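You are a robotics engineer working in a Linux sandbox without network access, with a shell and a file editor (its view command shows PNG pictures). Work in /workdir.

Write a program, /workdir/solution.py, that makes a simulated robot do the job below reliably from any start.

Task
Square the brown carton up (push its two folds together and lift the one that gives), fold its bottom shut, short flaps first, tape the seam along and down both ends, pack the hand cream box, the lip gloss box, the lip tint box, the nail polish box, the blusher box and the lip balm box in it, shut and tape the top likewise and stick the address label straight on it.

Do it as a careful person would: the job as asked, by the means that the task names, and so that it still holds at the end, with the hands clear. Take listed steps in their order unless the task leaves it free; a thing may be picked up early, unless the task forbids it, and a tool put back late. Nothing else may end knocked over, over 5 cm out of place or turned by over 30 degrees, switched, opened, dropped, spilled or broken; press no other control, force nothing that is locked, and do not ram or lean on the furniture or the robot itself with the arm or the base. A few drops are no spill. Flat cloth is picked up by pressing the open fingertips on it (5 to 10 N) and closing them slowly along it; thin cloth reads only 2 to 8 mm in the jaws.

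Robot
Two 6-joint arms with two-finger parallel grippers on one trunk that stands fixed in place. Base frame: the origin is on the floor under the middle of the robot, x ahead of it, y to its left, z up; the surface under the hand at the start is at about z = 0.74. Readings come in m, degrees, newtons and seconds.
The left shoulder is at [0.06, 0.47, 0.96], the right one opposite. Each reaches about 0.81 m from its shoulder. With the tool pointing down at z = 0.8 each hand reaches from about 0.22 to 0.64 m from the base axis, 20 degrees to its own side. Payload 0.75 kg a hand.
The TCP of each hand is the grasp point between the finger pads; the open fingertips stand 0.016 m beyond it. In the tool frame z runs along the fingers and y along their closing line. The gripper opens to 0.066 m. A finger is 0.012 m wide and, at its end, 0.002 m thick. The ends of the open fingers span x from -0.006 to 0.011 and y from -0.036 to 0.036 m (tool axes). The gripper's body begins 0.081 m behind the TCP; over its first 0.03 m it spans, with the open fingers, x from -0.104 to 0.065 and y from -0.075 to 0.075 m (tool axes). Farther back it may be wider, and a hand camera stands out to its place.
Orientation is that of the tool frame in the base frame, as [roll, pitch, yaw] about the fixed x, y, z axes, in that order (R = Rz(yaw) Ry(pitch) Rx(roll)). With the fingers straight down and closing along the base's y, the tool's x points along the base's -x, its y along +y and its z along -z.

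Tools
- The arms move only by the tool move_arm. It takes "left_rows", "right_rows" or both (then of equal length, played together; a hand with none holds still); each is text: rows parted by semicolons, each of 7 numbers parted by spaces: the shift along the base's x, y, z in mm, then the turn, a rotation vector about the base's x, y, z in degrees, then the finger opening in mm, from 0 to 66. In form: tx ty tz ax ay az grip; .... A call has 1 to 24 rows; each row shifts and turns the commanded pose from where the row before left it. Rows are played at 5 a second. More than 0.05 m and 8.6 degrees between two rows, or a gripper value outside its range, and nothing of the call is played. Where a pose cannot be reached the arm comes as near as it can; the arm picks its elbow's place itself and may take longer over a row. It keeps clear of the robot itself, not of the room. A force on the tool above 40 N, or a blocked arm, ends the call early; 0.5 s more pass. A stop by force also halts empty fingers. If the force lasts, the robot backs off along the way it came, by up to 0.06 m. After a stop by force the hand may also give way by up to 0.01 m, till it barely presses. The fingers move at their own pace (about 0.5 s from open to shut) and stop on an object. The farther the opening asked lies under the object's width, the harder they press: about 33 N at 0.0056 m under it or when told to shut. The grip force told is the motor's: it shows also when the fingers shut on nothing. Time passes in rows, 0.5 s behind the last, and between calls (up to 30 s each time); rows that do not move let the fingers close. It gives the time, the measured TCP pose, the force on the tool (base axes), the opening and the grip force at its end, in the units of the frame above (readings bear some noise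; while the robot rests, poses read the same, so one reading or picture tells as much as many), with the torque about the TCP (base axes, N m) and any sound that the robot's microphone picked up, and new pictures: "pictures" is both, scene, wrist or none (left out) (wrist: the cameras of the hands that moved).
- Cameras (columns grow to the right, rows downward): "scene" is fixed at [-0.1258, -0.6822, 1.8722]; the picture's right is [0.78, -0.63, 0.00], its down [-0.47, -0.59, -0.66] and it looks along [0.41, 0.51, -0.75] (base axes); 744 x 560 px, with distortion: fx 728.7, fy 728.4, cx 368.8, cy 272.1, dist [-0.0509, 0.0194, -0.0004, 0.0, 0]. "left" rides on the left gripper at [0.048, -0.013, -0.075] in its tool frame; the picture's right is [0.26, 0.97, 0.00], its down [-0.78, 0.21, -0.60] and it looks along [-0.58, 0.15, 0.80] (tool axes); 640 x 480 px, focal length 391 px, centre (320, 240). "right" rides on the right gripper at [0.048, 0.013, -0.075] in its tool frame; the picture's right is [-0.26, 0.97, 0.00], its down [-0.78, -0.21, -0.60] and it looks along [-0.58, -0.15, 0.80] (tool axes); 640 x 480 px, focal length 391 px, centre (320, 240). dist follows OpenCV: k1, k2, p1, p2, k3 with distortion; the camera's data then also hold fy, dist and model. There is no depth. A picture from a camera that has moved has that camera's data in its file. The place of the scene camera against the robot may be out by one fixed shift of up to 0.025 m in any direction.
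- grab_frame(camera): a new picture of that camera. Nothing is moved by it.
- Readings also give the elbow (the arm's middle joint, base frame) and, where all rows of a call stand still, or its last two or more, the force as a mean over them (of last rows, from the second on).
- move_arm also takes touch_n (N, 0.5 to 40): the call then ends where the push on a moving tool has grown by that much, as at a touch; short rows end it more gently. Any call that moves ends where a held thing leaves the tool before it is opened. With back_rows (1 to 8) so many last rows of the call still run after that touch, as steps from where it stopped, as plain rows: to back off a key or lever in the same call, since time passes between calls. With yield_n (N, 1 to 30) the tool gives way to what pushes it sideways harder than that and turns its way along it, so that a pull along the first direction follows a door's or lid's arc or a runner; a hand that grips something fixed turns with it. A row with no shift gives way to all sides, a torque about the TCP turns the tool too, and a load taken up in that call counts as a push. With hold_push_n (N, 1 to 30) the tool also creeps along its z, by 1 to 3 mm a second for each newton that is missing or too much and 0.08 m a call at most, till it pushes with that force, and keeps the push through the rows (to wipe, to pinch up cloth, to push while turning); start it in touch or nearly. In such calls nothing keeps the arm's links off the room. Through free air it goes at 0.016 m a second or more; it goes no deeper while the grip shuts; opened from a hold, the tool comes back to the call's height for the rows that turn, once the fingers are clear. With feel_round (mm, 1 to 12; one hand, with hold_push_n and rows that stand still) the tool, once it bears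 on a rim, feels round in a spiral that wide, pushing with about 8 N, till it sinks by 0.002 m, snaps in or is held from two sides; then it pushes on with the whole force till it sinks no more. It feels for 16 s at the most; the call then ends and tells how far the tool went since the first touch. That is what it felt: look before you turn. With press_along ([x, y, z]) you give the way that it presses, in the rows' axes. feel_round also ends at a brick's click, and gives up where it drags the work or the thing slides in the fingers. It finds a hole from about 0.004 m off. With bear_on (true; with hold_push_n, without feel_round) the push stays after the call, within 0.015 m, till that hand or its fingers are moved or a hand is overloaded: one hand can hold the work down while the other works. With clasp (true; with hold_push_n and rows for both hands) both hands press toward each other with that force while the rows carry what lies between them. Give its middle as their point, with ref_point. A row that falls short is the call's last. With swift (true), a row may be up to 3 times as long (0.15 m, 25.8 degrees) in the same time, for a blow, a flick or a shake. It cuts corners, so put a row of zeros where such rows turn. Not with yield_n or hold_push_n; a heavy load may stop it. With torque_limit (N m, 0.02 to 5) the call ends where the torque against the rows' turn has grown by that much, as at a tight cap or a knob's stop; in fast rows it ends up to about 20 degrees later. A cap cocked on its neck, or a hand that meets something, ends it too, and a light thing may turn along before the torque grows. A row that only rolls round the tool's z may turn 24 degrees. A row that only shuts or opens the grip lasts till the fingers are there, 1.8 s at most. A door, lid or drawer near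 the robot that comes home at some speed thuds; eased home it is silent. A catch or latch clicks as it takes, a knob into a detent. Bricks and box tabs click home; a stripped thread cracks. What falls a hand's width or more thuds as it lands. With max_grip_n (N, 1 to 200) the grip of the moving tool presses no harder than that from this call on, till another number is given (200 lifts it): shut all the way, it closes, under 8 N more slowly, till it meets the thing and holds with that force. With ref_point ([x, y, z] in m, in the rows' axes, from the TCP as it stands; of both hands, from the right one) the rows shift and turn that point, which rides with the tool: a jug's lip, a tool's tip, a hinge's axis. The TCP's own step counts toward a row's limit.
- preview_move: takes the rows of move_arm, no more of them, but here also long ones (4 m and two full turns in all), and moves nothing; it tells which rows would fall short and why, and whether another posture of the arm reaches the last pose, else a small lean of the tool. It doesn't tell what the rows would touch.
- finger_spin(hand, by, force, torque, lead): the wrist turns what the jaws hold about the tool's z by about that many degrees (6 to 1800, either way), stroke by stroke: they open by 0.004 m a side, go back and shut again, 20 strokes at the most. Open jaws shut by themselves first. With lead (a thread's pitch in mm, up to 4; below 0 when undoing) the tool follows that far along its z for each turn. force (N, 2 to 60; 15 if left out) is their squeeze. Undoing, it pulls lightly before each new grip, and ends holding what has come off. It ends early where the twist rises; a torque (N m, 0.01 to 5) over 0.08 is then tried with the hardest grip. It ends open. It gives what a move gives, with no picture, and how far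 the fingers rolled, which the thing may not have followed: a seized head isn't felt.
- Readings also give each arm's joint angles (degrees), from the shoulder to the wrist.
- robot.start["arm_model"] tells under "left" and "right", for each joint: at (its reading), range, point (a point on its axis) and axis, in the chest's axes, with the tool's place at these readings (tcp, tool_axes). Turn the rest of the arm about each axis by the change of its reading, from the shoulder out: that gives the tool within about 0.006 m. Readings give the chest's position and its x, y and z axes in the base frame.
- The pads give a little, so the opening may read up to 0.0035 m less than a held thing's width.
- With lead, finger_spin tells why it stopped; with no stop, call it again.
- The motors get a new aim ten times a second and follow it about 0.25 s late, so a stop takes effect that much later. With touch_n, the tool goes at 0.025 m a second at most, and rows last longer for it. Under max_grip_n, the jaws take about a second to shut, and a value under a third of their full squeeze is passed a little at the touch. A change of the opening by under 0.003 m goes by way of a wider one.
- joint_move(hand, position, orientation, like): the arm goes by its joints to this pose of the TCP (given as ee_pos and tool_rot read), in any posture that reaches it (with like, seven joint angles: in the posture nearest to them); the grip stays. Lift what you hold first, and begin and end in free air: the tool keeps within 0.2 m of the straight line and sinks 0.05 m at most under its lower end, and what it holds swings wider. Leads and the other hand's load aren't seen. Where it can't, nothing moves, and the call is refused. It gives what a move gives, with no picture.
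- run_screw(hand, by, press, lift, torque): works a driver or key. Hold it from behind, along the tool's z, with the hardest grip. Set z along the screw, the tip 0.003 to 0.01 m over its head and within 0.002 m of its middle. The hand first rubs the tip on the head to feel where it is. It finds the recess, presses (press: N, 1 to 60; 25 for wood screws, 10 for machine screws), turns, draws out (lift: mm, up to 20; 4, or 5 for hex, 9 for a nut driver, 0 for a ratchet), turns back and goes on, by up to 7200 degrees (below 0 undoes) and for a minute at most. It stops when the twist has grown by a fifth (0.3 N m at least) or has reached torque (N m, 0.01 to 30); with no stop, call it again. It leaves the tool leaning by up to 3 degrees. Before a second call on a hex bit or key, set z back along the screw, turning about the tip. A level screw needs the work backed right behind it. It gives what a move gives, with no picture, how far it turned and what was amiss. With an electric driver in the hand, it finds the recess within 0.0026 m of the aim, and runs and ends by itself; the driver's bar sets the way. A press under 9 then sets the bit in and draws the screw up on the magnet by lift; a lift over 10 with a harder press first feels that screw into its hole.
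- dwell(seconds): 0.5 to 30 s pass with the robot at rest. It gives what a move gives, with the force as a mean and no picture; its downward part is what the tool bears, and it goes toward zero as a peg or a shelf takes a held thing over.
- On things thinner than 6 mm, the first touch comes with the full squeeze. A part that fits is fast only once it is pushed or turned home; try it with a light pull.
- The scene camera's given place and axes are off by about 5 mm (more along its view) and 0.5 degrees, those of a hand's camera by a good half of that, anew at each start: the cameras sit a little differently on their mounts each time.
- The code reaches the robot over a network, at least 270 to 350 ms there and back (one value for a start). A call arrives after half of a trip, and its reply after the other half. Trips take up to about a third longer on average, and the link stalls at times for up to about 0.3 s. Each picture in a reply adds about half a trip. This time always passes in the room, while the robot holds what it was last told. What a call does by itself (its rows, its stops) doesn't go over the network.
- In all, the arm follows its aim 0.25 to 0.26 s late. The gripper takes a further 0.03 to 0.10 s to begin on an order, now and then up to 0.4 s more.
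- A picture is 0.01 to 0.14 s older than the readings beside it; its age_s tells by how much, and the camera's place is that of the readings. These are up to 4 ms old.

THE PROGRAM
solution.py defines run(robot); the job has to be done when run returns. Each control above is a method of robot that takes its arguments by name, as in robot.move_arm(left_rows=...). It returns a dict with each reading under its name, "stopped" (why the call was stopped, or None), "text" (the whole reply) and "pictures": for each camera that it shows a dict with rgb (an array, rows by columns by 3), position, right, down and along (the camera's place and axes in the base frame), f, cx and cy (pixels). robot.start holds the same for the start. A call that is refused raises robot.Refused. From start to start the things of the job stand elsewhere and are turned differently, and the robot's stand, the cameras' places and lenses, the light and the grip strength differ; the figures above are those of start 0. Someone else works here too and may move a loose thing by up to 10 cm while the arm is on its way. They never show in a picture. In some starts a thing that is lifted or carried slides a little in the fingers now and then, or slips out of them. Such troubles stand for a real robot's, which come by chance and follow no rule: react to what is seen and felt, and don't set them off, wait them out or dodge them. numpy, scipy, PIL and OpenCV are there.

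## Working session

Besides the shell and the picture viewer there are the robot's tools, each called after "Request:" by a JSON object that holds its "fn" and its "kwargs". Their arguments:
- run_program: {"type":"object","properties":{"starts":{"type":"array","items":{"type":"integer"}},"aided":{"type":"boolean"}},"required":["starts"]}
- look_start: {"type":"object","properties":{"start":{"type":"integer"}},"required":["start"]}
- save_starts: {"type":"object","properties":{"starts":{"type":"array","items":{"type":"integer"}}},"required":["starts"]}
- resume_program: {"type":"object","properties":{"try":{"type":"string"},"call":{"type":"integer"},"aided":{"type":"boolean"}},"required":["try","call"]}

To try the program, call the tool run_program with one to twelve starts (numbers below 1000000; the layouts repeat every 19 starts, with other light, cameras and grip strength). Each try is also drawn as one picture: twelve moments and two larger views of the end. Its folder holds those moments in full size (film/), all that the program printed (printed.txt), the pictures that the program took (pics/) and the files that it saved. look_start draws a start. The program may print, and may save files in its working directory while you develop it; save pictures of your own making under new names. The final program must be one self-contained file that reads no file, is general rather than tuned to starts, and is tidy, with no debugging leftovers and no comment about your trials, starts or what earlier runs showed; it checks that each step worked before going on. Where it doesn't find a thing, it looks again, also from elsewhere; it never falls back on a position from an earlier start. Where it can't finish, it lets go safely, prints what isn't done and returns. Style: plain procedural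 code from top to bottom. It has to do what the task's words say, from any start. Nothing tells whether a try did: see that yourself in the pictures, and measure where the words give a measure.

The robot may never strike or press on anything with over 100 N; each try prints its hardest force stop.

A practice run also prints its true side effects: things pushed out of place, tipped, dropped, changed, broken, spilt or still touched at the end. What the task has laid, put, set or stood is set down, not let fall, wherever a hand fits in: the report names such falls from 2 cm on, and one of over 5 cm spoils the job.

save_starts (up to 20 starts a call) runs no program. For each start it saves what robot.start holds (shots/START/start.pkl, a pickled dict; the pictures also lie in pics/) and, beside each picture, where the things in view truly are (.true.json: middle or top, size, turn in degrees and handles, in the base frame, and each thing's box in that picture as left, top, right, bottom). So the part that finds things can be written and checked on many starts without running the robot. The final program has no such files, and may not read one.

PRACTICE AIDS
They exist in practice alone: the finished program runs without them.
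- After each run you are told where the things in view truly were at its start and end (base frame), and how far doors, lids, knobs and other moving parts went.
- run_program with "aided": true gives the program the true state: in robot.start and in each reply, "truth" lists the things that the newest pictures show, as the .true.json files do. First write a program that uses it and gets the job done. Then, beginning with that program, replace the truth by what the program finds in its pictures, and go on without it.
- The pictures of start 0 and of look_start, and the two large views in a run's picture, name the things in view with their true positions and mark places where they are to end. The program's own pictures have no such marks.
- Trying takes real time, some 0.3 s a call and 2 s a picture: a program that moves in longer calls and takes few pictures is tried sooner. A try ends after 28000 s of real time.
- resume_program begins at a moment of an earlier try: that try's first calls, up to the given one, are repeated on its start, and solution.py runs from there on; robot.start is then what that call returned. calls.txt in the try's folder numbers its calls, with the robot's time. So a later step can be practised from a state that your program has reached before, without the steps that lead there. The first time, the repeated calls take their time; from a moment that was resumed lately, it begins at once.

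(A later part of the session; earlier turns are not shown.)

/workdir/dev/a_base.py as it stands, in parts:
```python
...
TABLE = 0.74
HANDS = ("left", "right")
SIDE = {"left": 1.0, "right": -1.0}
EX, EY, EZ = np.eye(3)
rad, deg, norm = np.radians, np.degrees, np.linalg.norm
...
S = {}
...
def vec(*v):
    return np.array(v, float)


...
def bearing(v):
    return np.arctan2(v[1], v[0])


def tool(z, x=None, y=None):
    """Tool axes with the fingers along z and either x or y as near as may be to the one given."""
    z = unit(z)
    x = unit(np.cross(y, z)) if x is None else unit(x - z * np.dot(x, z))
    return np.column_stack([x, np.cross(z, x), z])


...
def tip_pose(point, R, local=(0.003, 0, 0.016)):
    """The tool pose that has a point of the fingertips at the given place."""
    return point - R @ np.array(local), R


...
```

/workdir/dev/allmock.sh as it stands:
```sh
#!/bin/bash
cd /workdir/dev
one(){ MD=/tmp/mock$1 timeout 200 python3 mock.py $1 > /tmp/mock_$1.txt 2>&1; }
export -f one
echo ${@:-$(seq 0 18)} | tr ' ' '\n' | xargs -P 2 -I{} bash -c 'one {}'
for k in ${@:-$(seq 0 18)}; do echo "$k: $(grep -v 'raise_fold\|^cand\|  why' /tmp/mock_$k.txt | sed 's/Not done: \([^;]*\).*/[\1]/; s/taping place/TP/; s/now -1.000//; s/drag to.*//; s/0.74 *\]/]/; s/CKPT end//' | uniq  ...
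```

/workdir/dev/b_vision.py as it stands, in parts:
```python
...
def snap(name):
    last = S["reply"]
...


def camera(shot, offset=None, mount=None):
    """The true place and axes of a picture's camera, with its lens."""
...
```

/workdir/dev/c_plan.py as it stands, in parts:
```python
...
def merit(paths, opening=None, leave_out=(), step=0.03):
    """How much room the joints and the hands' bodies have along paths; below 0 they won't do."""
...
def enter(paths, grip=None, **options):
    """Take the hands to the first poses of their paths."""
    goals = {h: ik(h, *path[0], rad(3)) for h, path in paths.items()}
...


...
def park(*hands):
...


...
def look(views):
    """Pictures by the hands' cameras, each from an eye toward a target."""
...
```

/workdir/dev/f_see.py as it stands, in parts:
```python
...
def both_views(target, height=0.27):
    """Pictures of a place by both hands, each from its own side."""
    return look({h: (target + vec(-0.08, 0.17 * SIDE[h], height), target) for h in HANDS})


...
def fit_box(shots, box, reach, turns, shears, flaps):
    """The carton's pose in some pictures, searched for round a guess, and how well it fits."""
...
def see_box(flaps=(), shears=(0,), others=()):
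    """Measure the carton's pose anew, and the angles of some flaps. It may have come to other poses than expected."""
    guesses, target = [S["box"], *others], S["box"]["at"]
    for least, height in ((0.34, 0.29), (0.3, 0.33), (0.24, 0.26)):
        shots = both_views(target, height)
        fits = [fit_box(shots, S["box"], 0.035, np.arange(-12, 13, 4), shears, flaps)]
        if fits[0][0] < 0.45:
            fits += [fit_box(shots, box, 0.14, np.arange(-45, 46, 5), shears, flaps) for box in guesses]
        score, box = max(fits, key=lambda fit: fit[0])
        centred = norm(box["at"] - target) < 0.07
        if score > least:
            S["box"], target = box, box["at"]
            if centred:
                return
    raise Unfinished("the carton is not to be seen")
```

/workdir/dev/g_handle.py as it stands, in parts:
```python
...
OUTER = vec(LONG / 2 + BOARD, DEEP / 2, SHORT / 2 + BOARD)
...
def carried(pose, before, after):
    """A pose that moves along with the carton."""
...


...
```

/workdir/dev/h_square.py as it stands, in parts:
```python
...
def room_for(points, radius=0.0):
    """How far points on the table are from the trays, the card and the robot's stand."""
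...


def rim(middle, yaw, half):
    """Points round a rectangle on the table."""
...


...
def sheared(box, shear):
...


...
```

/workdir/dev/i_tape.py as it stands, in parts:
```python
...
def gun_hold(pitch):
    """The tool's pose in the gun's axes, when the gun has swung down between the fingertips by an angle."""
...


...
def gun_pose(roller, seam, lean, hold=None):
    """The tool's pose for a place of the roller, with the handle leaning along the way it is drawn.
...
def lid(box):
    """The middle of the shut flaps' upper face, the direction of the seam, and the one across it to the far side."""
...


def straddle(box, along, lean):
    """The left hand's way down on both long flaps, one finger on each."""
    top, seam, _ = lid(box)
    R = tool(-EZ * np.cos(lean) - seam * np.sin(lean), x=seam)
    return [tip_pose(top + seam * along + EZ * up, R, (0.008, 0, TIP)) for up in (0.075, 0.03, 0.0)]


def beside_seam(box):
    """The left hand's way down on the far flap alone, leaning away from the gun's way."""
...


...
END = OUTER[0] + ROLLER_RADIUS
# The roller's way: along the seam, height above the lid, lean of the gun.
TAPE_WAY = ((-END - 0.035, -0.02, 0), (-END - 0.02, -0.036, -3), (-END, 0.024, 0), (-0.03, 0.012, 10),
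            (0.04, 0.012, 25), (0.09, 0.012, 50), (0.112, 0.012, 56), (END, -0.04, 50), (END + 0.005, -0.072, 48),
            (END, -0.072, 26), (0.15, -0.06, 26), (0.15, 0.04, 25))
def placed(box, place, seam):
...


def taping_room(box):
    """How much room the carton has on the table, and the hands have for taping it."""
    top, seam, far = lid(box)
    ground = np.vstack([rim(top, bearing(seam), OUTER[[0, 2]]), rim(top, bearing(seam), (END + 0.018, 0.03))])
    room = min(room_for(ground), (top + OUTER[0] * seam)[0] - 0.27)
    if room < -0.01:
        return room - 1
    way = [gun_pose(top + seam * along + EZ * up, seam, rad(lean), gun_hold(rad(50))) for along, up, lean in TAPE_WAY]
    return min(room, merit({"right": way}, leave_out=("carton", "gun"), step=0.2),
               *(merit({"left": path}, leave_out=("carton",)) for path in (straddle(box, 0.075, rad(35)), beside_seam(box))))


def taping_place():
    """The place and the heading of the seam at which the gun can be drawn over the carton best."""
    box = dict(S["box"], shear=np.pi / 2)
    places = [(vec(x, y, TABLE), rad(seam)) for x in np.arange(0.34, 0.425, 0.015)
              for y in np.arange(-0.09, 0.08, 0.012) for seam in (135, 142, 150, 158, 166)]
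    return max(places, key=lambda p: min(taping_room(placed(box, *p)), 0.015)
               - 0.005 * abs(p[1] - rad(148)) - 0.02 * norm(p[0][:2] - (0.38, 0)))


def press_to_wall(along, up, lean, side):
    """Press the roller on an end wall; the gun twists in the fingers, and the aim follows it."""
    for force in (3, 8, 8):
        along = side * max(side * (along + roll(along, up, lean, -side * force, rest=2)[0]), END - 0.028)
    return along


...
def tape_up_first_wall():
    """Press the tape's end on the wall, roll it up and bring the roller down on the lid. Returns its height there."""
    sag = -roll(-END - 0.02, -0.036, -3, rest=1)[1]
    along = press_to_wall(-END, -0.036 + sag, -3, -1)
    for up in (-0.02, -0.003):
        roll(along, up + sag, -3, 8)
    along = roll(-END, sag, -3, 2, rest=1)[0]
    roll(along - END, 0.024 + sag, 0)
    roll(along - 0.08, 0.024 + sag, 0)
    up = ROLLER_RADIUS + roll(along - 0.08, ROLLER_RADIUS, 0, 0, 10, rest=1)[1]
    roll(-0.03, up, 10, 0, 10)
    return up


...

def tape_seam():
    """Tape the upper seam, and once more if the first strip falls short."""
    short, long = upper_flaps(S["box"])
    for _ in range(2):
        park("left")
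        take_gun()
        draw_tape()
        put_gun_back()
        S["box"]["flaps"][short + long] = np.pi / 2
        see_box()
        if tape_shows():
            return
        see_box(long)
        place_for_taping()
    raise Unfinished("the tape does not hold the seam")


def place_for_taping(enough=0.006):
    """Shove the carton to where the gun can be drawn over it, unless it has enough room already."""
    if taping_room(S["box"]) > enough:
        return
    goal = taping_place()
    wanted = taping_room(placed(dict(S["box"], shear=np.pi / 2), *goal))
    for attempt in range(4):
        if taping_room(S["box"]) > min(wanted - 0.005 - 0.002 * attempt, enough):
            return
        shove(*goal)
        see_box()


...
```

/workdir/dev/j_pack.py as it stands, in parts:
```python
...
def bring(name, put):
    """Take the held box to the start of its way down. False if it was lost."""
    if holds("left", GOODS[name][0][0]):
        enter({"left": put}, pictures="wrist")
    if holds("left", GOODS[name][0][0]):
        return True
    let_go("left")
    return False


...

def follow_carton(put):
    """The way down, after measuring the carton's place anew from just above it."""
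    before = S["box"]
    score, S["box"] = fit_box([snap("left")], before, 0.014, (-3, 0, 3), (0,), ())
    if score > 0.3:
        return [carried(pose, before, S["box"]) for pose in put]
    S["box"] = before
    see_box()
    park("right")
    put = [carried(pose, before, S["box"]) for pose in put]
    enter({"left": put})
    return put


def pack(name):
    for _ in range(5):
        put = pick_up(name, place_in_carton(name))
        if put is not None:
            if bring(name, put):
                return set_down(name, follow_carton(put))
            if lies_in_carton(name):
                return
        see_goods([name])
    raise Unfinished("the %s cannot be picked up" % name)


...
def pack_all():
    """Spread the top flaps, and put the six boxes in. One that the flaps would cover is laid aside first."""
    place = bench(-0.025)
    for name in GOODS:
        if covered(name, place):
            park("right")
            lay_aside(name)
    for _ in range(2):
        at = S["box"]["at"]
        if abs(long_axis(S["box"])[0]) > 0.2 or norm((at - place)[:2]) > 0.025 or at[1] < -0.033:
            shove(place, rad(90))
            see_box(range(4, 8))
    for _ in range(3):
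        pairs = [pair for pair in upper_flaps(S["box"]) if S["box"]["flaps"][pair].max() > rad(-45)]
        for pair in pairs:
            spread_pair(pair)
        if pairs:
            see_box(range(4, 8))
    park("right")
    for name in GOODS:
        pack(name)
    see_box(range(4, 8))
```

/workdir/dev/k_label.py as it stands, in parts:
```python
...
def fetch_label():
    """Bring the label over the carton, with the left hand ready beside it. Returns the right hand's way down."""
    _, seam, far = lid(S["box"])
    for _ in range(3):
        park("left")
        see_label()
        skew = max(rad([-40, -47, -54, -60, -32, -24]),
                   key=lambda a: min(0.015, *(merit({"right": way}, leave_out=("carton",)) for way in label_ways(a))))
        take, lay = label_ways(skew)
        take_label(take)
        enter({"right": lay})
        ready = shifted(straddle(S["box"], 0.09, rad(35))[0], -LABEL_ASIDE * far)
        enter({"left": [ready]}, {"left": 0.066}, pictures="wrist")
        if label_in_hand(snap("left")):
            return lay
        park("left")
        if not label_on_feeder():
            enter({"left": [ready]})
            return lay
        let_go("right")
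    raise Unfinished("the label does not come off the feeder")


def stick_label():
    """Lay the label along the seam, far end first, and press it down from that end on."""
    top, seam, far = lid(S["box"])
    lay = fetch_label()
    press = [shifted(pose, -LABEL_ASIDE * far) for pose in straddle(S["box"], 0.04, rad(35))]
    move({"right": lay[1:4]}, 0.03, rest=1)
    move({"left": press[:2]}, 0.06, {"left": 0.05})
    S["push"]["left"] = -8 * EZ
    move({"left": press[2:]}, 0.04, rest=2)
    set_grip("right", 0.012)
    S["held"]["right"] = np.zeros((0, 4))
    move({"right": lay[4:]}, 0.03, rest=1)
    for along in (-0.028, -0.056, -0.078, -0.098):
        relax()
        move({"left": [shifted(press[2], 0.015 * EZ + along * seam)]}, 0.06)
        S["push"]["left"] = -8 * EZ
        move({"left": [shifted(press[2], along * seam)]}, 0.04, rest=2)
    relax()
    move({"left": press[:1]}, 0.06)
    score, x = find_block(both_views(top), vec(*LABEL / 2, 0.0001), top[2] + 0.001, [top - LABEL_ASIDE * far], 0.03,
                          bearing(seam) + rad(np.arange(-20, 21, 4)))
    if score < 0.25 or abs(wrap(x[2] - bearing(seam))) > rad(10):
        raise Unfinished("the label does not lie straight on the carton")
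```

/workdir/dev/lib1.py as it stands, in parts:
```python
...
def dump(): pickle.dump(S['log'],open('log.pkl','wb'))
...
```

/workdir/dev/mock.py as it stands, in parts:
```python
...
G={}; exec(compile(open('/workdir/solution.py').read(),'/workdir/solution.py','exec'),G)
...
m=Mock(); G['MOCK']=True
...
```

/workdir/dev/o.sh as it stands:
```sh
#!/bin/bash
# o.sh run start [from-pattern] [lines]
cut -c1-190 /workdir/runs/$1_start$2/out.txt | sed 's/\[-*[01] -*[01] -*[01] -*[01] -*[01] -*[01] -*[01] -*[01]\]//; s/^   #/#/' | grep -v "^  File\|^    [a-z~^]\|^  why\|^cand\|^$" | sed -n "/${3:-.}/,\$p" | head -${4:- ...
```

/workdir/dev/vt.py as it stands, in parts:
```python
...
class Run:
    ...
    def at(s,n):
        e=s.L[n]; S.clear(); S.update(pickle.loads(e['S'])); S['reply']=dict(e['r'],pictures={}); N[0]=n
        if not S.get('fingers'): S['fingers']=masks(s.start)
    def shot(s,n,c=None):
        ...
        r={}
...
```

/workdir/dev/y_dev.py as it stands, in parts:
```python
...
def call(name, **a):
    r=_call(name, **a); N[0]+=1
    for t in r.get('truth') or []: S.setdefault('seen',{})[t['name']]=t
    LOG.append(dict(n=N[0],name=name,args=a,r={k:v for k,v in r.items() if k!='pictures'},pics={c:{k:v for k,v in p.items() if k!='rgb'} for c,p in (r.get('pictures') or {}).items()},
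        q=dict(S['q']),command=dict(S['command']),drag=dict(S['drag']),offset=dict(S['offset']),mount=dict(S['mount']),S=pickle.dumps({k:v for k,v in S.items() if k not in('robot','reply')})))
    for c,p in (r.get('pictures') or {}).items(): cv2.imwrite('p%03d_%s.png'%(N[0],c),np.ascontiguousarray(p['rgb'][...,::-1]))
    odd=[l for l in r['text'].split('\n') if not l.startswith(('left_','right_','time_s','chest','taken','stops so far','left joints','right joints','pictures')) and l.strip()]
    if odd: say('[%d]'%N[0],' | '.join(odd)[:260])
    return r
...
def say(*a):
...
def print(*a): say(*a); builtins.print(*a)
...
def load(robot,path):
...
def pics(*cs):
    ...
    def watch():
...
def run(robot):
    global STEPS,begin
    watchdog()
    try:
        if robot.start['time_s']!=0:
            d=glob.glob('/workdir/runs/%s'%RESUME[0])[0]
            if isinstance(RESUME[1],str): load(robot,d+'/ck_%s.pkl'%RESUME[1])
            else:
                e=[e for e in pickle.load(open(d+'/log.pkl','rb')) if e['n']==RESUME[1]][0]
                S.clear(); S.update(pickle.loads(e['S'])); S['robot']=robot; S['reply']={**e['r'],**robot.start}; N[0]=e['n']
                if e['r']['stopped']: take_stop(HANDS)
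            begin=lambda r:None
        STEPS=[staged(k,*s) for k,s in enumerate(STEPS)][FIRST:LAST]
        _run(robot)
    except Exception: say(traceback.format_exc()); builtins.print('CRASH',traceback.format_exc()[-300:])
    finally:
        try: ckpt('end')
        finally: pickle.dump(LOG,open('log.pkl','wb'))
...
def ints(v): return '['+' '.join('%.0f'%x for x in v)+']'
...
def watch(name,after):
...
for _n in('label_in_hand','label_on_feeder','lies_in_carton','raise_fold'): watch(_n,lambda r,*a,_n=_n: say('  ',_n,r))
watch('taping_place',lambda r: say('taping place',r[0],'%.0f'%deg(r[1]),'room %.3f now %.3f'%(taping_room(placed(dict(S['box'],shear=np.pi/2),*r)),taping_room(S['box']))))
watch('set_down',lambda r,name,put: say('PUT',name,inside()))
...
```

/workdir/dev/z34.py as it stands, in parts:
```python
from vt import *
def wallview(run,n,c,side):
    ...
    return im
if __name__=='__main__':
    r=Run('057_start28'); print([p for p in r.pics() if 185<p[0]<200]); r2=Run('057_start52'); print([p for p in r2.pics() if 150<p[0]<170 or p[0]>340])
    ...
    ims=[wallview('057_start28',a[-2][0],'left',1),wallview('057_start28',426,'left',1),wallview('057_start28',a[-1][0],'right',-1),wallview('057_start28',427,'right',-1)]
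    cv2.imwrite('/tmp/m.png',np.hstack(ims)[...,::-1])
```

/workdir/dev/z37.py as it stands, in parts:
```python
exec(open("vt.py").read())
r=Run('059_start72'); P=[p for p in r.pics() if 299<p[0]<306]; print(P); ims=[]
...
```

```bash
cd /workdir/dev; sed -i "s/S=pickle.dumps({k:v for k,v in S.items() if k not in('robot','reply')})/S=pickle.dumps({k:v for k,v in S.items() if k not in('robot','reply','fingers','seen')})/" y_dev.py
sed -i "s/S.clear(); S.update(pickle.loads(e\['S'\])); S\['robot'\]=robot;/S.clear(); S.update(pickle.loads(e['S'])); S['fingers']=pickle.load(open(d+'\/ck_s0.pkl','rb'))[1]['fingers']; S['robot']=robot;/" y_dev.py
sed -i "s/if not S.get('fingers'): S\['fingers'\]=masks(s.start)/if not S.get('fingers'): S['fingers']=pickle.load(open(s.d+'\/ck_s0.pkl','rb'))[1]['fingers']/" vt.py
for s in 57 59 62; do echo "== $s"; ./o.sh 059 $s "STEP 2" 900 | grep "true box\|PUT\|HOLD\|snap\|raise_fold\|label_\|stick_label  \|taping place\|stop\|Stop" | grep -v "^\[" | awk '/PUT/{p=$0;next} {if(p){print p;p=""} print}' | sed 's/ *true box//; s/\/-*0 / /' | awk '{k=$2$3$4$5$6$7$8$9$10$11$12$13$14$15} k!=l{print} {l=k}' | grep -v "PUT [hlnb][ai][npi][d l] *[cgtp]\|PUT blusher" | cut -c1-165; done
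```

```text
== 57
#28 raise_fold l[1 -0 2] r[-0 -0 1] box [433 -1 746] X-90 Yz-0 sh2 
#29 raise_fold l[-3 2 1] r[-1 -2 1] box [433 -1 746] X-90 Yz-0 sh2 
#30 raise_fold l[0 1 1] r[-1 -1 0] box [433 0 746] X-90 Yz-0 sh2 
#31 raise_fold l[0 -1 1] r[-1 -1 0] box [433 0 746] X-90 Yz-0 sh2 
#32 raise_fold l[1 -1 1] r[-3 -1 -6] box [432 0 749] X-91 Yz-0 sh4 
#33 raise_fold l[1 -1 1] r[-4 -1 -6] box [432 0 749] X-91 Yz-0 sh4 
#34 raise_fold l[1 -2 1] r[-3 -2 -7] box [432 1 756] X-91 Yz-0 sh10 
#35 raise_fold l[1 -2 1] r[-2 -3 -4] box [433 3 765] X-91 Yz-0 sh18 
#36 raise_fold l[1 -2 1] r[1 -3 -3] box [433 7 775] X-91 Yz-0 sh26 
#37 raise_fold l[1 -3 1] r[1 -2 0] box [433 13 786] X-91 Yz-0 sh37 
#38 raise_fold l[1 -3 2] r[2 0 3] box [433 24 798] X-91 Yz-0 sh50 
#39 raise_fold l[0 -3 2] r[-2 3 4] box [432 39 808] X-91/-1 Yz-0 sh65 
#40 raise_fold l[-3 -3 -3] r[-2 4 4] box [431 48 817] X-90/-4 Yz-0 sh77 
#41 raise_fold l[-4 -7 -2] r[-6 9 5] box [429 57 829] X-91/-9 Yz-0 sh94 
#42 raise_fold l[-5 -9 -1] r[-7 6 3] box [427 62 837] X-91/-14 Yz-0 sh107 
#44 raise_fold l[-4 -6 -1] r[-7 10 6] box [427 53 824] X-91/-6 Yz-0 sh88 
#45 raise_fold l[0 -2 2] r[-0 4 4] box [432 39 808] X-90 Yz-0 sh66 
#46 raise_fold l[0 -2 2] r[2 1 3] box [433 29 802] X-90 Yz-0 sh56 
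#47 raise_fold l[-1 -4 -1] r[0 1 -3] box [433 24 798] X-90 Yz-0 sh51 
#48 raise_fold l[-0 -0 -5] r[-1 -1 -4] box [433 24 798] X-90 Yz-0 sh51 
   raise_fold 86
#49 [433 24 798] X-90 Yz-0 sh51 
#60 [400 29 859] X-91 Yz-90 sh45 [0 0 -3 0 0 0 0 0]
#75 [399 29 859] X-92 Yz-90 sh91 [0 -0 -3 1 0 0 0 0]
#88 [397 28 859] X-91 Yz-90 sh89 [0 89 -3 89 0 0 0 0]
taping place [ 0.385 -0.006  0.74 ] 150 room 0.019 now -1.000
#98 [390 -4 859] X-29 Yz-90 sh87 [2 89 -3 88 0 -0 0 -1]
#109 [390 -5 859] X-30 Yz-90 sh88 [53 89 53 89 0 -0 0 -1]
#121 HOLD 0.53 gamma 52 [-40 -17 -12]
#146 roll [101 -34 50] miss [-2 -9] far 2 w 0.0227 snap
#159 [391 -6 859] X-29 Yz-90 sh88 [90 90 90 90 1 -0 0 -1]
#170 [423 23 859] X-89 Yz-90 sh88 [90 90 90 90 1 -0 0 -1]
#180 [383 23 814] X-88 Yz-0 sh88 [90 90 90 90 1 -0 1 -1]
#190 [389 29 790] X-90 Yz90 sh88 [90 90 90 90 0 -0 1 -1]
#223 [393 34 790] X-90 Yz90 sh88 [90 90 90 90 -74 -72 -74 -73]
#241 [393 34 790] X-90 Yz90 sh88 [90 90 90 90 -74 -72 -74 -73]
#252 [393 34 790] X-90 Yz90 sh88 [90 90 90 90 -74 -72 -74 -73]
#269 [392 35 790] X-90 Yz90 sh88 [90 90 90 90 -74 -72 -74 -73]
#280 [393 34 790] X-90 Yz90 sh88 [90 90 90 90 -74 -72 -74 -73]
#282 [393 35 790] X-90 Yz90 sh88 [90 90 90 90 -74 -72 -74 -73]
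#292 [393 34 790] X-90 Yz90 sh88 [90 90 90 90 -74 -72 -74 -73]
PUT lip balm box None
#299 [393 34 790] X-90 Yz90 sh88 [90 90 90 90 -74 -72 -74 -73]
#314 [395 34 790] X-90 Yz90 sh88 [90 90 90 90 -74 89 -74 83]
taping place [ 0.385 -0.006  0.74 ] 150 room 0.026 now -1.000
#323 [369 -19 790] X-36 Yz90 sh88 [90 90 90 90 -73 88 -74 83]
#336 [351 -45 790] X-30 Yz90 sh88 [90 90 90 90 19 89 36 88]
taping place [ 0.385 -0.006  0.74 ] 150 room 0.026 now -1.010
#344 [384 -11 790] X-28 Yz90 sh88 [90 90 90 90 19 88 36 88]
#355 [381 -13 790] X-27 Yz90 sh88 [90 90 90 90 40 89 41 88]
#367 HOLD 0.59 gamma 52 [-40 -17 -13]
#392 roll [102 -34 50] miss [-1 -8] far 3 w 0.0229 snap, rip, snap
#405 [382 -13 790] X-27 Yz90 sh88 [90 90 90 90 90 90 90 90]
   label_in_hand True
#433 stick_label  0.75 ('[379 -27]', '155', None)
== 59
#21 raise_fold l[-0 2 0] r[-0 1 0] box [417 -30 747] X-94 Yz-0 sh2 
#22 raise_fold l[-1 2 1] r[-1 -0 0] box [417 -30 747] X-94 Yz-0 sh2 
#23 raise_fold l[1 2 0] r[-1 1 1] box [417 -28 747] X-94 Yz-0 sh2 
#24 raise_fold l[2 2 0] r[0 1 1] box [418 -28 746] X-94 Yz-0 sh2 
#25 raise_fold l[3 -0 1] r[-1 -0 -4] box [418 -29 750] X-94 Yz-0 sh5 
#26 raise_fold l[3 -1 1] r[-1 -1 -4] box [418 -30 750] X-94 Yz-0 sh5 
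#27 raise_fold l[3 -1 1] r[-1 -1 -3] box [418 -29 758] X-94 Yz-0 sh11 
#28 raise_fold l[3 -1 1] r[-2 -2 -3] box [418 -27 766] X-94 Yz-0 sh18 
#29 raise_fold l[3 -2 1] r[2 -1 1] box [420 -22 777] X-94 Yz0 sh28 
#30 raise_fold l[3 -2 1] r[3 -1 1] box [421 -16 787] X-94 Yz-0 sh38 
#31 raise_fold l[2 -2 1] r[3 0 2] box [422 -6 798] X-93/-1 Yz-0 sh50 
#32 raise_fold l[2 -3 1] r[-1 5 4] box [422 9 809] X-93 Yz-0 sh66 
#33 raise_fold l[-3 -5 -4] r[0 5 5] box [419 17 817] X-93/-4 Yz-0 sh78 
#34 raise_fold l[-5 -7 -3] r[-3 7 4] box [418 26 828] X-93/-9 Yz-0 sh93 
#35 raise_fold l[-5 -9 -2] r[-4 7 2] box [417 33 837] X-93/-14 Yz-0 sh107 
#37 raise_fold l[-4 -7 -0] r[-4 8 5] box [417 22 825] X-93/-7 Yz-0 sh88 
#38 raise_fold l[-0 -3 1] r[1 4 5] box [420 9 808] X-93 Yz-0 sh66 
#39 raise_fold l[0 -2 1] r[3 1 4] box [421 -1 803] X-92 Yz-0 sh57 
#40 raise_fold l[-1 -4 -2] r[3 -0 -2] box [421 -4 800] X-92 Yz-0 sh54 
#41 raise_fold l[0 1 -4] r[0 -2 -3] box [421 -4 800] X-92 Yz-0 sh54 
   raise_fold 86
#42 [421 -4 800] X-92 Yz0 sh54 
#53 [419 18 859] X-95 Yz-90 sh40 [0 -0 -4 0 0 0 -0 0]
#68 [417 14 859] X-95 Yz-90 sh93 [-0 -0 -4 0 0 0 -0 0]
#81 [416 14 859] X-94 Yz-90 sh92 [-0 89 -4 89 0 0 -0 -1]
taping place [ 0.385 -0.006  0.74 ] 150 room 0.019 now -1.000
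#91 [392 1 859] X-30 Yz-90 sh87 [1 89 -4 89 0 -1 -0 -1]
#98 [386 -7 859] X-28 Yz-90 sh87 [1 89 -4 89 0 -1 -0 -1]
#109 [386 -7 859] X-29 Yz-90 sh88 [53 89 53 89 0 -1 -0 -1]
#121 HOLD 0.56 gamma 52 [-42 -17 -8]
#146 roll [98 -34 50] miss [-3 -7] far 3 w 0.0229 snap
#159 [386 -8 859] X-29 Yz-90 sh87 [90 90 90 90 2 -1 -0 -1]
#170 [424 -2 859] X-87 Yz-90 sh87 [90 90 90 90 2 -1 -0 -1]
#180 [384 -3 814] X-86 Yz-0 sh87 [90 90 90 90 0 -1 -0 -1]
#190 [389 -3 790] X-90 Yz90 sh87 [90 90 90 90 1 -1 1 -1]
#225 [385 -8 790] X-88 Yz90 sh87 [90 90 90 90 -73 -72 -76 -71]
#243 [385 -8 790] X-88 Yz90 sh87 [90 90 90 90 -73 -72 -76 -71]
#253 [385 -8 790] X-88 Yz90 sh87 [90 90 90 90 -73 -72 -76 -71]
#264 [385 -8 790] X-88 Yz90 sh87 [90 90 90 90 -73 -72 -76 -71]
#276 [385 -11 790] X-88 Yz90 sh87 [90 90 90 90 -73 -72 -76 -71]
#288 [385 -11 790] X-88 Yz90 sh87 [90 90 90 90 -73 -72 -76 -71]
PUT lip balm box cream 0,0,-3 y0 t0; gloss -78,9,1 y3 t0; tint -44,11,1 y2 t0; polish 46,1,1 y1 t0; blusher -3,1,31 y0 t0; balm -7,1,55 y0 t0
#295 [385 -11 790] X-88 Yz90 sh87 [90 90 90 90 -73 -72 -76 -71]
#310 [388 -12 790] X-89 Yz90 sh87 [90 90 90 90 -73 88 -76 83]
taping place [ 0.385 -0.006  0.74 ] 150 room 0.026 now -1.000
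#319 [367 -26 790] X-40 Yz90 sh87 [90 90 90 90 -73 88 -76 83]
#327 [380 -5 790] X-31 Yz90 sh87 [90 90 90 90 -73 88 -76 83]
#341 [360 -32 790] X-27 Yz90 sh88 [90 90 90 90 23 88 38 88]
taping place [ 0.385 -0.006  0.74 ] 150 room 0.026 now -0.005
#349 [385 -10 790] X-28 Yz90 sh88 [90 90 90 90 23 88 38 88]
#360 [381 -13 790] X-26 Yz90 sh88 [90 90 90 90 41 88 39 88]
#372 HOLD 0.56 gamma 52 [-34 -17 -8]
#379 roll [-109 -22 -3] miss [2 -11] far 6 w 0.0222 snap, rip
#397 roll [108 -34 50] miss [-3 -6] far 3 w 0.0228 snap, rip, snap
#410 [381 -13 790] X-26 Yz90 sh88 [90 90 90 90 90 90 90 90]
   label_in_hand True
#438 stick_label  0.75 ('[377 -33]', '156', None)
== 62
#28 raise_fold l[1 1 2] r[1 -1 1] box [429 3 746] X-91 Yz-0 sh2 
#29 raise_fold l[-2 4 0] r[-3 -3 1] box [429 3 746] X-91 Yz-0 sh2 
#30 raise_fold l[0 2 -1] r[-3 2 0] box [429 4 746] X-91 Yz-0 sh2 
#31 raise_fold l[0 1 -0] r[-3 2 0] box [429 4 746] X-91 Yz-0 sh2 
#32 raise_fold l[0 -0 -0] r[-4 0 -6] box [428 3 749] X-91 Yz-0 sh4 
#34 raise_fold l[0 -1 -0] r[-3 -1 -6] box [429 3 756] X-91 Yz-0 sh10 
#35 raise_fold l[0 -1 -0] r[-2 -2 -5] box [430 5 765] X-91 Yz-0 sh17 
#36 raise_fold l[0 -1 -0] r[-1 -2 -3] box [430 9 775] X-91 Yz0 sh26 
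#37 raise_fold l[0 -2 0] r[0 -2 0] box [431 15 786] X-90 Yz-0 sh37 
#38 raise_fold l[0 -2 0] r[2 -1 2] box [431 25 797] X-90 Yz-0 sh49 
#39 raise_fold l[-0 -2 1] r[-2 4 4] box [430 40 808] X-91/-1 Yz-0 sh65 
#40 raise_fold l[-3 -3 -4] r[-2 3 4] box [428 48 817] X-90/-4 Yz-0 sh76 
#41 raise_fold l[-4 -6 -3] r[-5 8 5] box [427 58 829] X-90/-9 Yz0 sh93 
#42 raise_fold l[-6 -9 -1] r[-6 8 3] box [425 65 838] X-90/-14 Yz-0 sh108 
#44 raise_fold l[-5 -7 1] r[-7 11 6] box [425 55 826] X-91/-7 Yz-0 sh90 
#45 raise_fold l[-1 -3 1] r[-2 4 6] box [428 40 808] X-90 Yz0 sh66 
#46 raise_fold l[1 -1 0] r[1 2 4] box [430 32 802] X-90 Yz-0 sh56 
#47 raise_fold l[-2 -3 -2] r[0 0 -3] box [430 27 798] X-90 Yz-0 sh51 
#48 raise_fold l[-2 -0 -4] r[-1 -0 -4] box [430 27 798] X-89 Yz0 sh51 
   raise_fold 86
#49 [430 27 798] X-89 Yz0 sh51 
#60 [436 47 859] X-96 Yz-90 sh41 [0 0 -4 0 0 1 -0 0]
#75 [435 46 859] X-96 Yz-90 sh90 [0 -1 -5 0 0 1 -0 0]
#88 [433 44 859] X-96 Yz-90 sh89 [0 88 -5 89 0 1 -0 0]
taping place [ 0.385 -0.006  0.74 ] 150 room 0.019 now -1.000
#98 [393 4 859] X-38 Yz-90 sh90 [1 88 -5 89 0 -1 -0 -1]
#105 [385 -6 859] X-28 Yz-90 sh87 [1 88 -5 89 0 -1 -0 -1]
#116 [387 -5 859] X-28 Yz-90 sh87 [53 89 53 89 0 -1 -0 -1]
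#128 HOLD 0.48 gamma 50 [-44 -17 -12]
#153 roll [96 -34 50] miss [-1 -10] far 4 w 0.023 snap
#166 [387 -6 859] X-28 Yz-90 sh87 [90 90 90 90 1 -1 0 -1]
#177 [422 23 859] X-88 Yz-90 sh87 [90 90 90 90 1 -1 0 -1]
#187 [383 23 814] X-88 Yz-0 sh87 [90 90 90 90 1 -1 0 -1]
#197 [389 21 790] X-90 Yz90 sh87 [90 90 90 90 0 -1 1 -1]
#230 [391 26 790] X-91 Yz90 sh87 [90 90 90 90 -73 -72 -75 -71]
#239 [392 27 790] X-91 Yz90 sh87 [90 90 90 90 -73 -72 -75 -71]
#248 [391 26 790] X-91 Yz90 sh87 [90 90 90 90 -73 -72 -75 -71]
#258 [391 26 790] X-91 Yz90 sh87 [90 90 90 90 -73 -72 -75 -71]
#270 [391 27 790] X-91 Yz90 sh87 [90 90 90 90 -73 -72 -75 -71]
#282 [393 21 790] X-91 Yz90 sh87 [90 90 90 90 -73 -72 -75 -71]
#294 [393 21 790] X-91 Yz90 sh87 [90 90 90 90 -73 -72 -75 -71]
PUT lip balm box cream 1,0,-3 y0 t0; gloss -79,2,1 y0 t0; tint -45,3,1 y-1 t0; polish 46,3,1 y1 t0; blusher -4,0,31 y2 t0; balm -4,2,55 y1 t0
#301 [393 21 790] X-91 Yz90 sh87 [90 90 90 90 -73 -72 -75 -71]
#316 [392 22 790] X-91 Yz90 sh87 [90 90 90 90 -73 88 -75 83]
taping place [ 0.385 -0.006  0.74 ] 150 room 0.026 now -1.000
#325 [372 -21 790] X-37 Yz90 sh87 [90 90 90 90 -73 88 -75 83]
#338 [356 -38 790] X-34 Yz90 sh87 [90 90 90 90 24 88 40 88]
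taping place [ 0.385 -0.006  0.74 ] 150 room 0.026 now -0.002
#346 [383 -9 790] X-29 Yz90 sh87 [90 90 90 90 24 88 40 88]
#357 [380 -12 790] X-28 Yz90 sh87 [90 90 90 90 41 88 40 88]
#375 HOLD 0.55 gamma 52 [-44 -17 -9]
#400 roll [100 -34 50] miss [-1 -5] far 1 w 0.0226 snap, rip, snap
#413 [380 -13 790] X-28 Yz90 sh87 [90 90 90 90 90 90 90 90]
   label_in_hand True
#441 stick_label  0.70 ('[368 -28]', '153', None)
```

```bash
cd /workdir/dev; cat > shrink.py <<'E'
import pickle,sys,glob
for f in sys.argv[1:]:
    L=pickle.load(open(f,'rb'))
    for e in L:
        s=pickle.loads(e['S']); s.pop('fingers',0); s.pop('seen',0); e['S']=pickle.dumps(s)
    pickle.dump(L,open(f,'wb')); del L
E
python3 shrink.py ../runs/059_start{57,59,62,72}/log.pkl ../runs/058_start35/log.pkl
cat > z38.py <<'E'
exec(open("z34.py").read().split("if __name__")[0].replace("from vt import *",'exec(open("vt.py").read())'))
ims=[]
for s in (57,59,62,72):
    run='059_start%d'%s; txt=open('/workdir/runs/%s/out.txt'%run).read().split('\n')
    ns=[int(l.split()[1][1:]) for l in txt if l.startswith('SEEN') and 'tape_seam' in l]
    print(s,[' '.join(l.split()[2:9]) for l in txt if ' roll [' in l and (' -3] ' in l and ' -3' in l.split()[3][:2].rjust(3) or 'snap' in l)])
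    row=[wallview(run,n+1+k,c,sd) for n in ns[:2] for k,c,sd in((1,'right',-1),(0,'left',1))]
    ims.append(np.hstack(row+[row[0]*0]*(4-len(row))))
cv2.imwrite('/tmp/m.png',cv2.resize(np.vstack([np.hstack(ims[:2]),np.hstack(ims[2:])]),None,fx=.55,fy=.55,interpolation=cv2.INTER_AREA)[...,::-1])
E
python3 z38.py; ./o.sh 059 57 "#323" 22 | grep bend_pair | cut -c1-120
```

```text
57 ['[-135 -36 -3] miss [-0 1] far', '[-115 -37 -3] miss [0 -8] far', '[-115 -37 -3] miss [10 -9] far', '[-105 -37 -3] miss [5 -8] far', '[101 -34 50] miss [-2 -9] far', '[-135 -36 -3] miss [-1 3] far', '[-115 -39 -3] miss [0 -8] far', '[-115 -39 -3] miss [10 -8] far', '[-105 -39 -3] miss [4 -7] far', '[-115 -3 -3] miss [4 2] far', '[102 -34 50] miss [-1 -8] far']
59 ['[-135 -36 -3] miss [-1 2] far', '[-115 -38 -3] miss [-6 -8] far', '[-121 -38 -3] miss [6 -4] far', '[-115 -38 -3] miss [3 -4] far', '[98 -34 50] miss [-3 -7] far', '[-135 -36 -3] miss [-1 2] far', '[-115 -38 -3] miss [-4 -8] far', '[-119 -38 -3] miss [7 -4] far', '[-112 -38 -3] miss [3 -8] far', '[-109 -22 -3] miss [2 -11] far', '[108 -34 50] miss [-3 -6] far']
62 ['[-135 -36 -3] miss [-0 0] far', '[-115 -36 -3] miss [-4 -8] far', '[-119 -36 -3] miss [9 -3] far', '[-111 -36 -3] miss [6 -8] far', '[-105 -3 -3] miss [2 -7] far', '[96 -34 50] miss [-1 -10] far', '[-135 -36 -3] miss [-2 2] far', '[-115 -38 -3] miss [-3 -6] far', '[-118 -38 -3] miss [7 -6] far', '[-111 -38 -3] miss [4 -6] far', '[100 -34 50] miss [-1 -5] far']
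72 ['[-135 -36 -3] miss [-0 2] far', '[-115 -38 -3] miss [-6 -9] far', '[-121 -38 -3] miss [5 -5] far', '[-115 -38 -3] miss [4 -6] far', '[100 -34 50] miss [-5 -10] far']
   best bend_pair 0 0.018
#326 bend_pair l[1 1 3] r[0 1 1] box [370 -18 790] X-36/0 Yz90 sh88 [90 90 90 90 -73 88 -74 83]
#327 bend_pair l[-5 -3 -5] r[-1 0 -0] box [370 -18 790] X-36/-0 Yz90 sh88 [90 90 90 90 -65 88 -71 83]
#328 bend_pair l[-12 -10 -2] r[3 1 3] box [373 -13 790] X-34/-0 Yz90 sh88 [90 90 90 90 -18 88 -37 83]
#329 bend_pair l[-12 -8 -5] r[4 0 3] box [362 -29 790] X-32/0 Yz90 sh88 [90 90 90 90 3 88 16 83]
#330 bend_pair l[-7 -5 -2] r[2 -2 1] box [355 -40 790] X-30/-0 Yz90 sh88 [90 90 90 90 5 88 41 83]
#331 bend_pair l[4 5 -2] r[1 -2 1] box [355 -41 790] X-30/-0 Yz90 sh88 [90 90 90 90 11 89 59 86]
#332 bend_pair l[5 4 -2] r[-1 -2 -0] box [354 -42 790] X-30/0 Yz90 sh88 [90 90 90 90 48 89 79 88]
#333 bend_pair l[3 1 8] r[-1 -1 2] box [354 -42 790] X-30/-0 Yz90 sh88 [90 90 90 90 68 90 90 90]
#335 bend_pair l[-3 -1 -6] r[1 -0 -0] box [351 -45 790] X-30/0 Yz90 sh88 [90 90 90 90 19 89 36 88]
```

View /tmp/m.png

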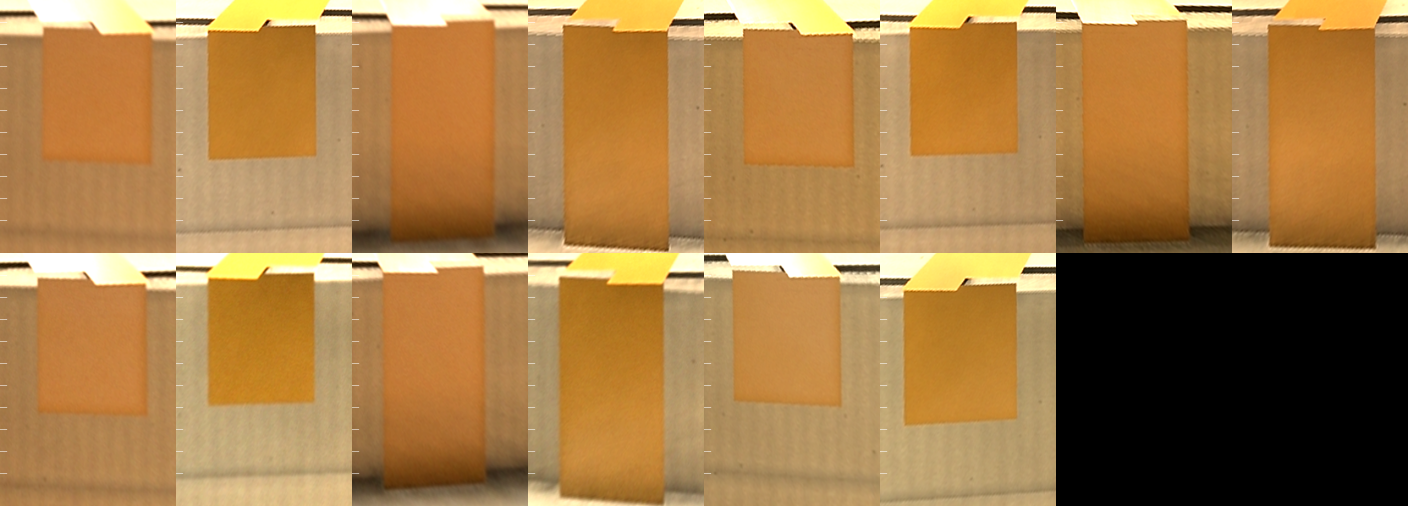

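```bash
cd /workdir/dev; python3 - <<'E'
def sub(f,a,b,n=1):
    s=open(f).read(); assert s.count(a)>=1,(f,a); open(f,'w').write(s.replace(a,b,n))
def cut(f,a,b,new):
    s=open(f).read(); i=s.index(a); j=s.index(b,i); open(f,'w').write(s[:i]+new+s[j:])
sub('i_tape.py','-0.036, -3','-0.032, -3',5); sub('i_tape.py','-0.036 + sag','-0.032 + sag'); sub('i_tape.py','for up in (-0.02, -0.003)','for up in (-0.018, -0.003)')
cut('i_tape.py','def taping_room','def press_to_wall','''def taping_room(box, least=-0.01):
    """How much room the carton has on the table, and the hands have for taping it; -1 if it is under the least."""
    top, seam, _ = lid(box)
    ground = np.vstack([rim(top, bearing(seam), OUTER[[0, 2]]), rim(top, bearing(seam), (END + 0.018, 0.03))])
    room = min(room_for(ground), (top + OUTER[0] * seam)[0] - 0.27)
    way = [gun_pose(top + seam * along + EZ * up, seam, rad(lean), gun_hold(rad(50))) for along, up, lean in TAPE_WAY]
    for paths, step in (({"right": way}, 0.2), ({"left": beside_seam(box)}, 0.03), ({"left": straddle(box, 0.075)}, 0.03)):
        if room < least:
            return -1.0
        room = min(room, merit(paths, leave_out=("carton", "gun"), step=step))
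    return room


def taping_place():
    """The place and the heading of the seam at which the gun can be drawn over the carton best, and the room there."""
    def drawback(place):
        return 0.005 * abs(place[1] - rad(148)) + 0.02 * norm(place[0][:2] - (0.38, 0))

    places = sorted(((vec(x, y, TABLE), rad(seam)) for x in np.arange(0.34, 0.425, 0.015)
                     for y in np.arange(-0.09, 0.08, 0.012) for seam in (135, 142, 150, 158, 166)), key=drawback)
    best, room = places[0], -0.02
    for place in places:
        least = room + drawback(place) - drawback(best)
        if least < 0.015:
            there = min(taping_room(placed(sheared(S["box"], np.pi / 2), *place), least), 0.015)
            if there > least:
                best, room = place, there
    return best, room


''')
sub('i_tape.py','''    goal = taping_place()
    wanted = taping_room(placed(dict(S["box"], shear=np.pi / 2), *goal))
''','''    goal, wanted = taping_place()
''')
sub('i_tape.py','def straddle(box, along, lean):','def straddle(box, along):')
sub('i_tape.py','''    R = tool(-EZ * np.cos(lean) - seam * np.sin(lean), x=seam)
    return [tip_pose(top + seam * along''','''    R = tool(-EZ * np.cos(rad(35)) - seam * np.sin(rad(35)), x=seam)
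    return [tip_pose(top + seam * along''')
sub('i_tape.py','straddle(box, 0.075, rad(35))','straddle(box, 0.075)')
sub('k_label.py','0.09, rad(35))','0.09)'); sub('k_label.py','0.04, rad(35))','0.04)')
sub('i_tape.py','''np.pi / 2
        see_box()
        if tape_shows''','''np.pi / 2
        see_box(shears=(-3, 0, 3))
        if tape_shows''')
sub('f_see.py','''    """Pictures of a place by both hands, each from its own side."""
    return look({h: (target + vec(-0.08, 0.17 * SIDE[h], height), target) for h in HANDS})''','''    """Pictures of a place by the hands that are empty, each from its own side."""
    return look({h: (target + vec(-0.08, 0.17 * SIDE[h], height), target) for h in HANDS if h not in S["source"]})''')
sub('f_see.py','score, box = max(fits, key=lambda fit: fit[0])','score, box = max(fits, key=lambda fit: fit[0] + 0.05 * (norm(fit[1]["at"] - S["box"]["at"]) < 0.04))')
cut('j_pack.py','def follow_carton','def pack(name)','''def watch_carton():
    """Post the right hand where its camera sees the carton, clear of the left hand's ways."""
    at = S["box"]["at"]
    look({"right": (at + vec(-0.06, -0.29, 0.27), at + 0.04 * EZ)})


def follow_carton(put):
    """The way down, after making sure of the carton's place by the right hand's camera."""
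    before = S["box"]
    score, box = fit_box([snap("right")], before, 0.021, (-4, 0, 4), (0,), ())
    if score > 0.33:
        S["box"] = box if norm(box["at"] - before["at"]) > 0.004 else before
        return [carried(pose, before, S["box"]) for pose in put]
    park("left")
    see_box()
    watch_carton()
    put = [carried(pose, before, S["box"]) for pose in put]
    enter({"left": put})
    return put


''')
sub('j_pack.py','enter({"left": put}, pictures="wrist")','enter({"left": put})')
sub('j_pack.py','''            see_box(range(4, 8))
    park("right")
''','''            see_box(range(4, 8), (-3, 0, 3))
    watch_carton()
''')
s=open('y_dev.py').read()
i=s.index("watch('taping_place'"); j=s.index('\n',i)
s=s[:i]+"watch('taping_place',lambda r: say('taping place',r[0][0],'%.0f'%deg(r[0][1]),'room %.3f now %.3f'%(r[1],taping_room(S['box']))))"+s[j:]
open('y_dev.py','w').write(s)
s=open('mock.py').read()
s+='''
gaps={}
for n,q,w in m.trace[::2]:
    G['S']['held']={h:np.zeros((0,4)) for h in q}; g=G['gap_between'](*(G['balls_of'](h,q[h],w[h]) for h in q)); gaps[n]=min(gaps.get(n,1),g)
ck={l.split()[1]:int(l.split()[3]) for l in open('out.txt') if l.startswith('CKPT')}
if 's6' in ck and 's5' in ck: print('packgap %.3f'%min(g for n,g in gaps.items() if ck['s6']-62<n<ck['s6']),'cpu',[l.split()[1] for l in open('out.txt') if l.startswith('    cpu')])
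'''
open('mock.py','w').write(s)
E
cat > z39.py <<'E'
exec(open("vt.py").read())
for run,lo,hi in (('059_start72',236,303),('059_start59',226,296),('057_start28',247,327)):
  r=Run(run)
  for n,c in r.pics():
    if lo<n<hi and c=='right':
        r.at(n); b=dict(S['box'],shear=rad(88)); b['flaps']=rad([90]*4+[-72]*4); b['at']=S['tbox']['at']*(1,1,0)+(0.008,-0.01,b['at'][2])
        fit_box([r.shot(n,c)],b,0.021,(-4,0,4),(0,),()); print(n,ints(S['tbox']['at']*1000))
E
python3 z39.py | paste - - | cut -c1-60,85-; cat mock_stubs.txt | grep -n "fit_box\|see_box"; ./mk.sh x40.py; GAMMA=48 ./allmock.sh 13 16 14 15 | cut -c1-300
```

```text
   fit 0.72 reach 0.02 box [390 29 790] X-92 Yz90 sh88 [90 9	242 [390 30 790]
   fit 0.62 reach 0.02 box [390 30 790] X-91 Yz90 sh88 [90 9	263 [390 30 790]
   fit 0.64 reach 0.02 box [392 27 790] X-92 Yz90 sh88 [90 9	289 [390 30 790]
   fit 0.62 reach 0.02 box [392 26 790] X-92 Yz90 sh88 [90 9	301 [392 27 790]
   fit 0.63 reach 0.02 box [392 27 790] X-92 Yz90 sh88 [90 9	302 [392 27 790]
   fit 0.69 reach 0.02 box [384 -9 790] X-89 Yz90 sh88 [90 9	232 [385 -8 790]
   fit 0.60 reach 0.02 box [384 -8 790] X-89 Yz90 sh88 [90 9	264 [385 -8 790]
   fit 0.59 reach 0.02 box [384 -11 790] X-89 Yz90 sh88 [90 ]	276 [385 -8 790]
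   fit 0.57 reach 0.02 box [384 -12 790] X-89 Yz90 sh88 [90 ]	288 [385 -11 790]
   fit 0.62 reach 0.02 box [384 -11 790] X-89 Yz90 sh88 [90 ]	295 [385 -11 790]
   fit 0.68 reach 0.02 box [383 -1 790] X-92 Yz90 sh88 [90 9	254 [382 -2 790]
   fit 0.62 reach 0.02 box [382 -1 790] X-92 Yz90 sh88 [90 9	285 [382 -2 790]
   fit 0.58 reach 0.02 box [383 -3 790] X-93 Yz90 sh88 [90 9	298 [382 -2 790]
   fit 0.57 reach 0.02 box [383 -3 790] X-92 Yz90 sh88 [90 9	319 [382 -3 790]
   fit 0.60 reach 0.02 box [383 -3 790] X-92 Yz90 sh88 [90 9	326 [382 -4 790]
13:def fit_box(shots,box,reach,turns,shears,flaps): return 0.6,(dict(box,R=rot_z(rad(np.random.default_rng(N[0]).normal()*1.5))@box['R']))
13:  TP [0.37 0.006 ] 150 room 0.005 TP [0.385 0.018 ] 150 room 0.015 call 409 t 1029.7 packgap 0.118 cpu ['0', '0', '2', '2', '1', '1', '2', '1', '1', '1'] 
16:  TP [0.37 0.006 ] 150 room 0.005 TP [0.385 0.018 ] 150 room 0.015 call 401 t 1005.9 packgap 0.114 cpu ['0', '0', '1', '2', '1', '1', '2', '1', '0', '1'] 
14:  TP [ 0.385 -0.006 ] 150 room 0.015 TP [0.385 0.006 ] 150 room 0.015 call 404 t 1015.6 packgap 0.119 cpu ['0', '0', '1', '1', '0', '1', '2', '1', '1', '1'] 
15:  TP [ 0.385 -0.006 ] 150 room 0.015 TP [0.385 0.006 ] 150 room 0.015 call 416 t 1045.6 packgap 0.120 cpu ['0', '0', '2', '1', '0', '1', '3', '1', '0', '0'] 
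```

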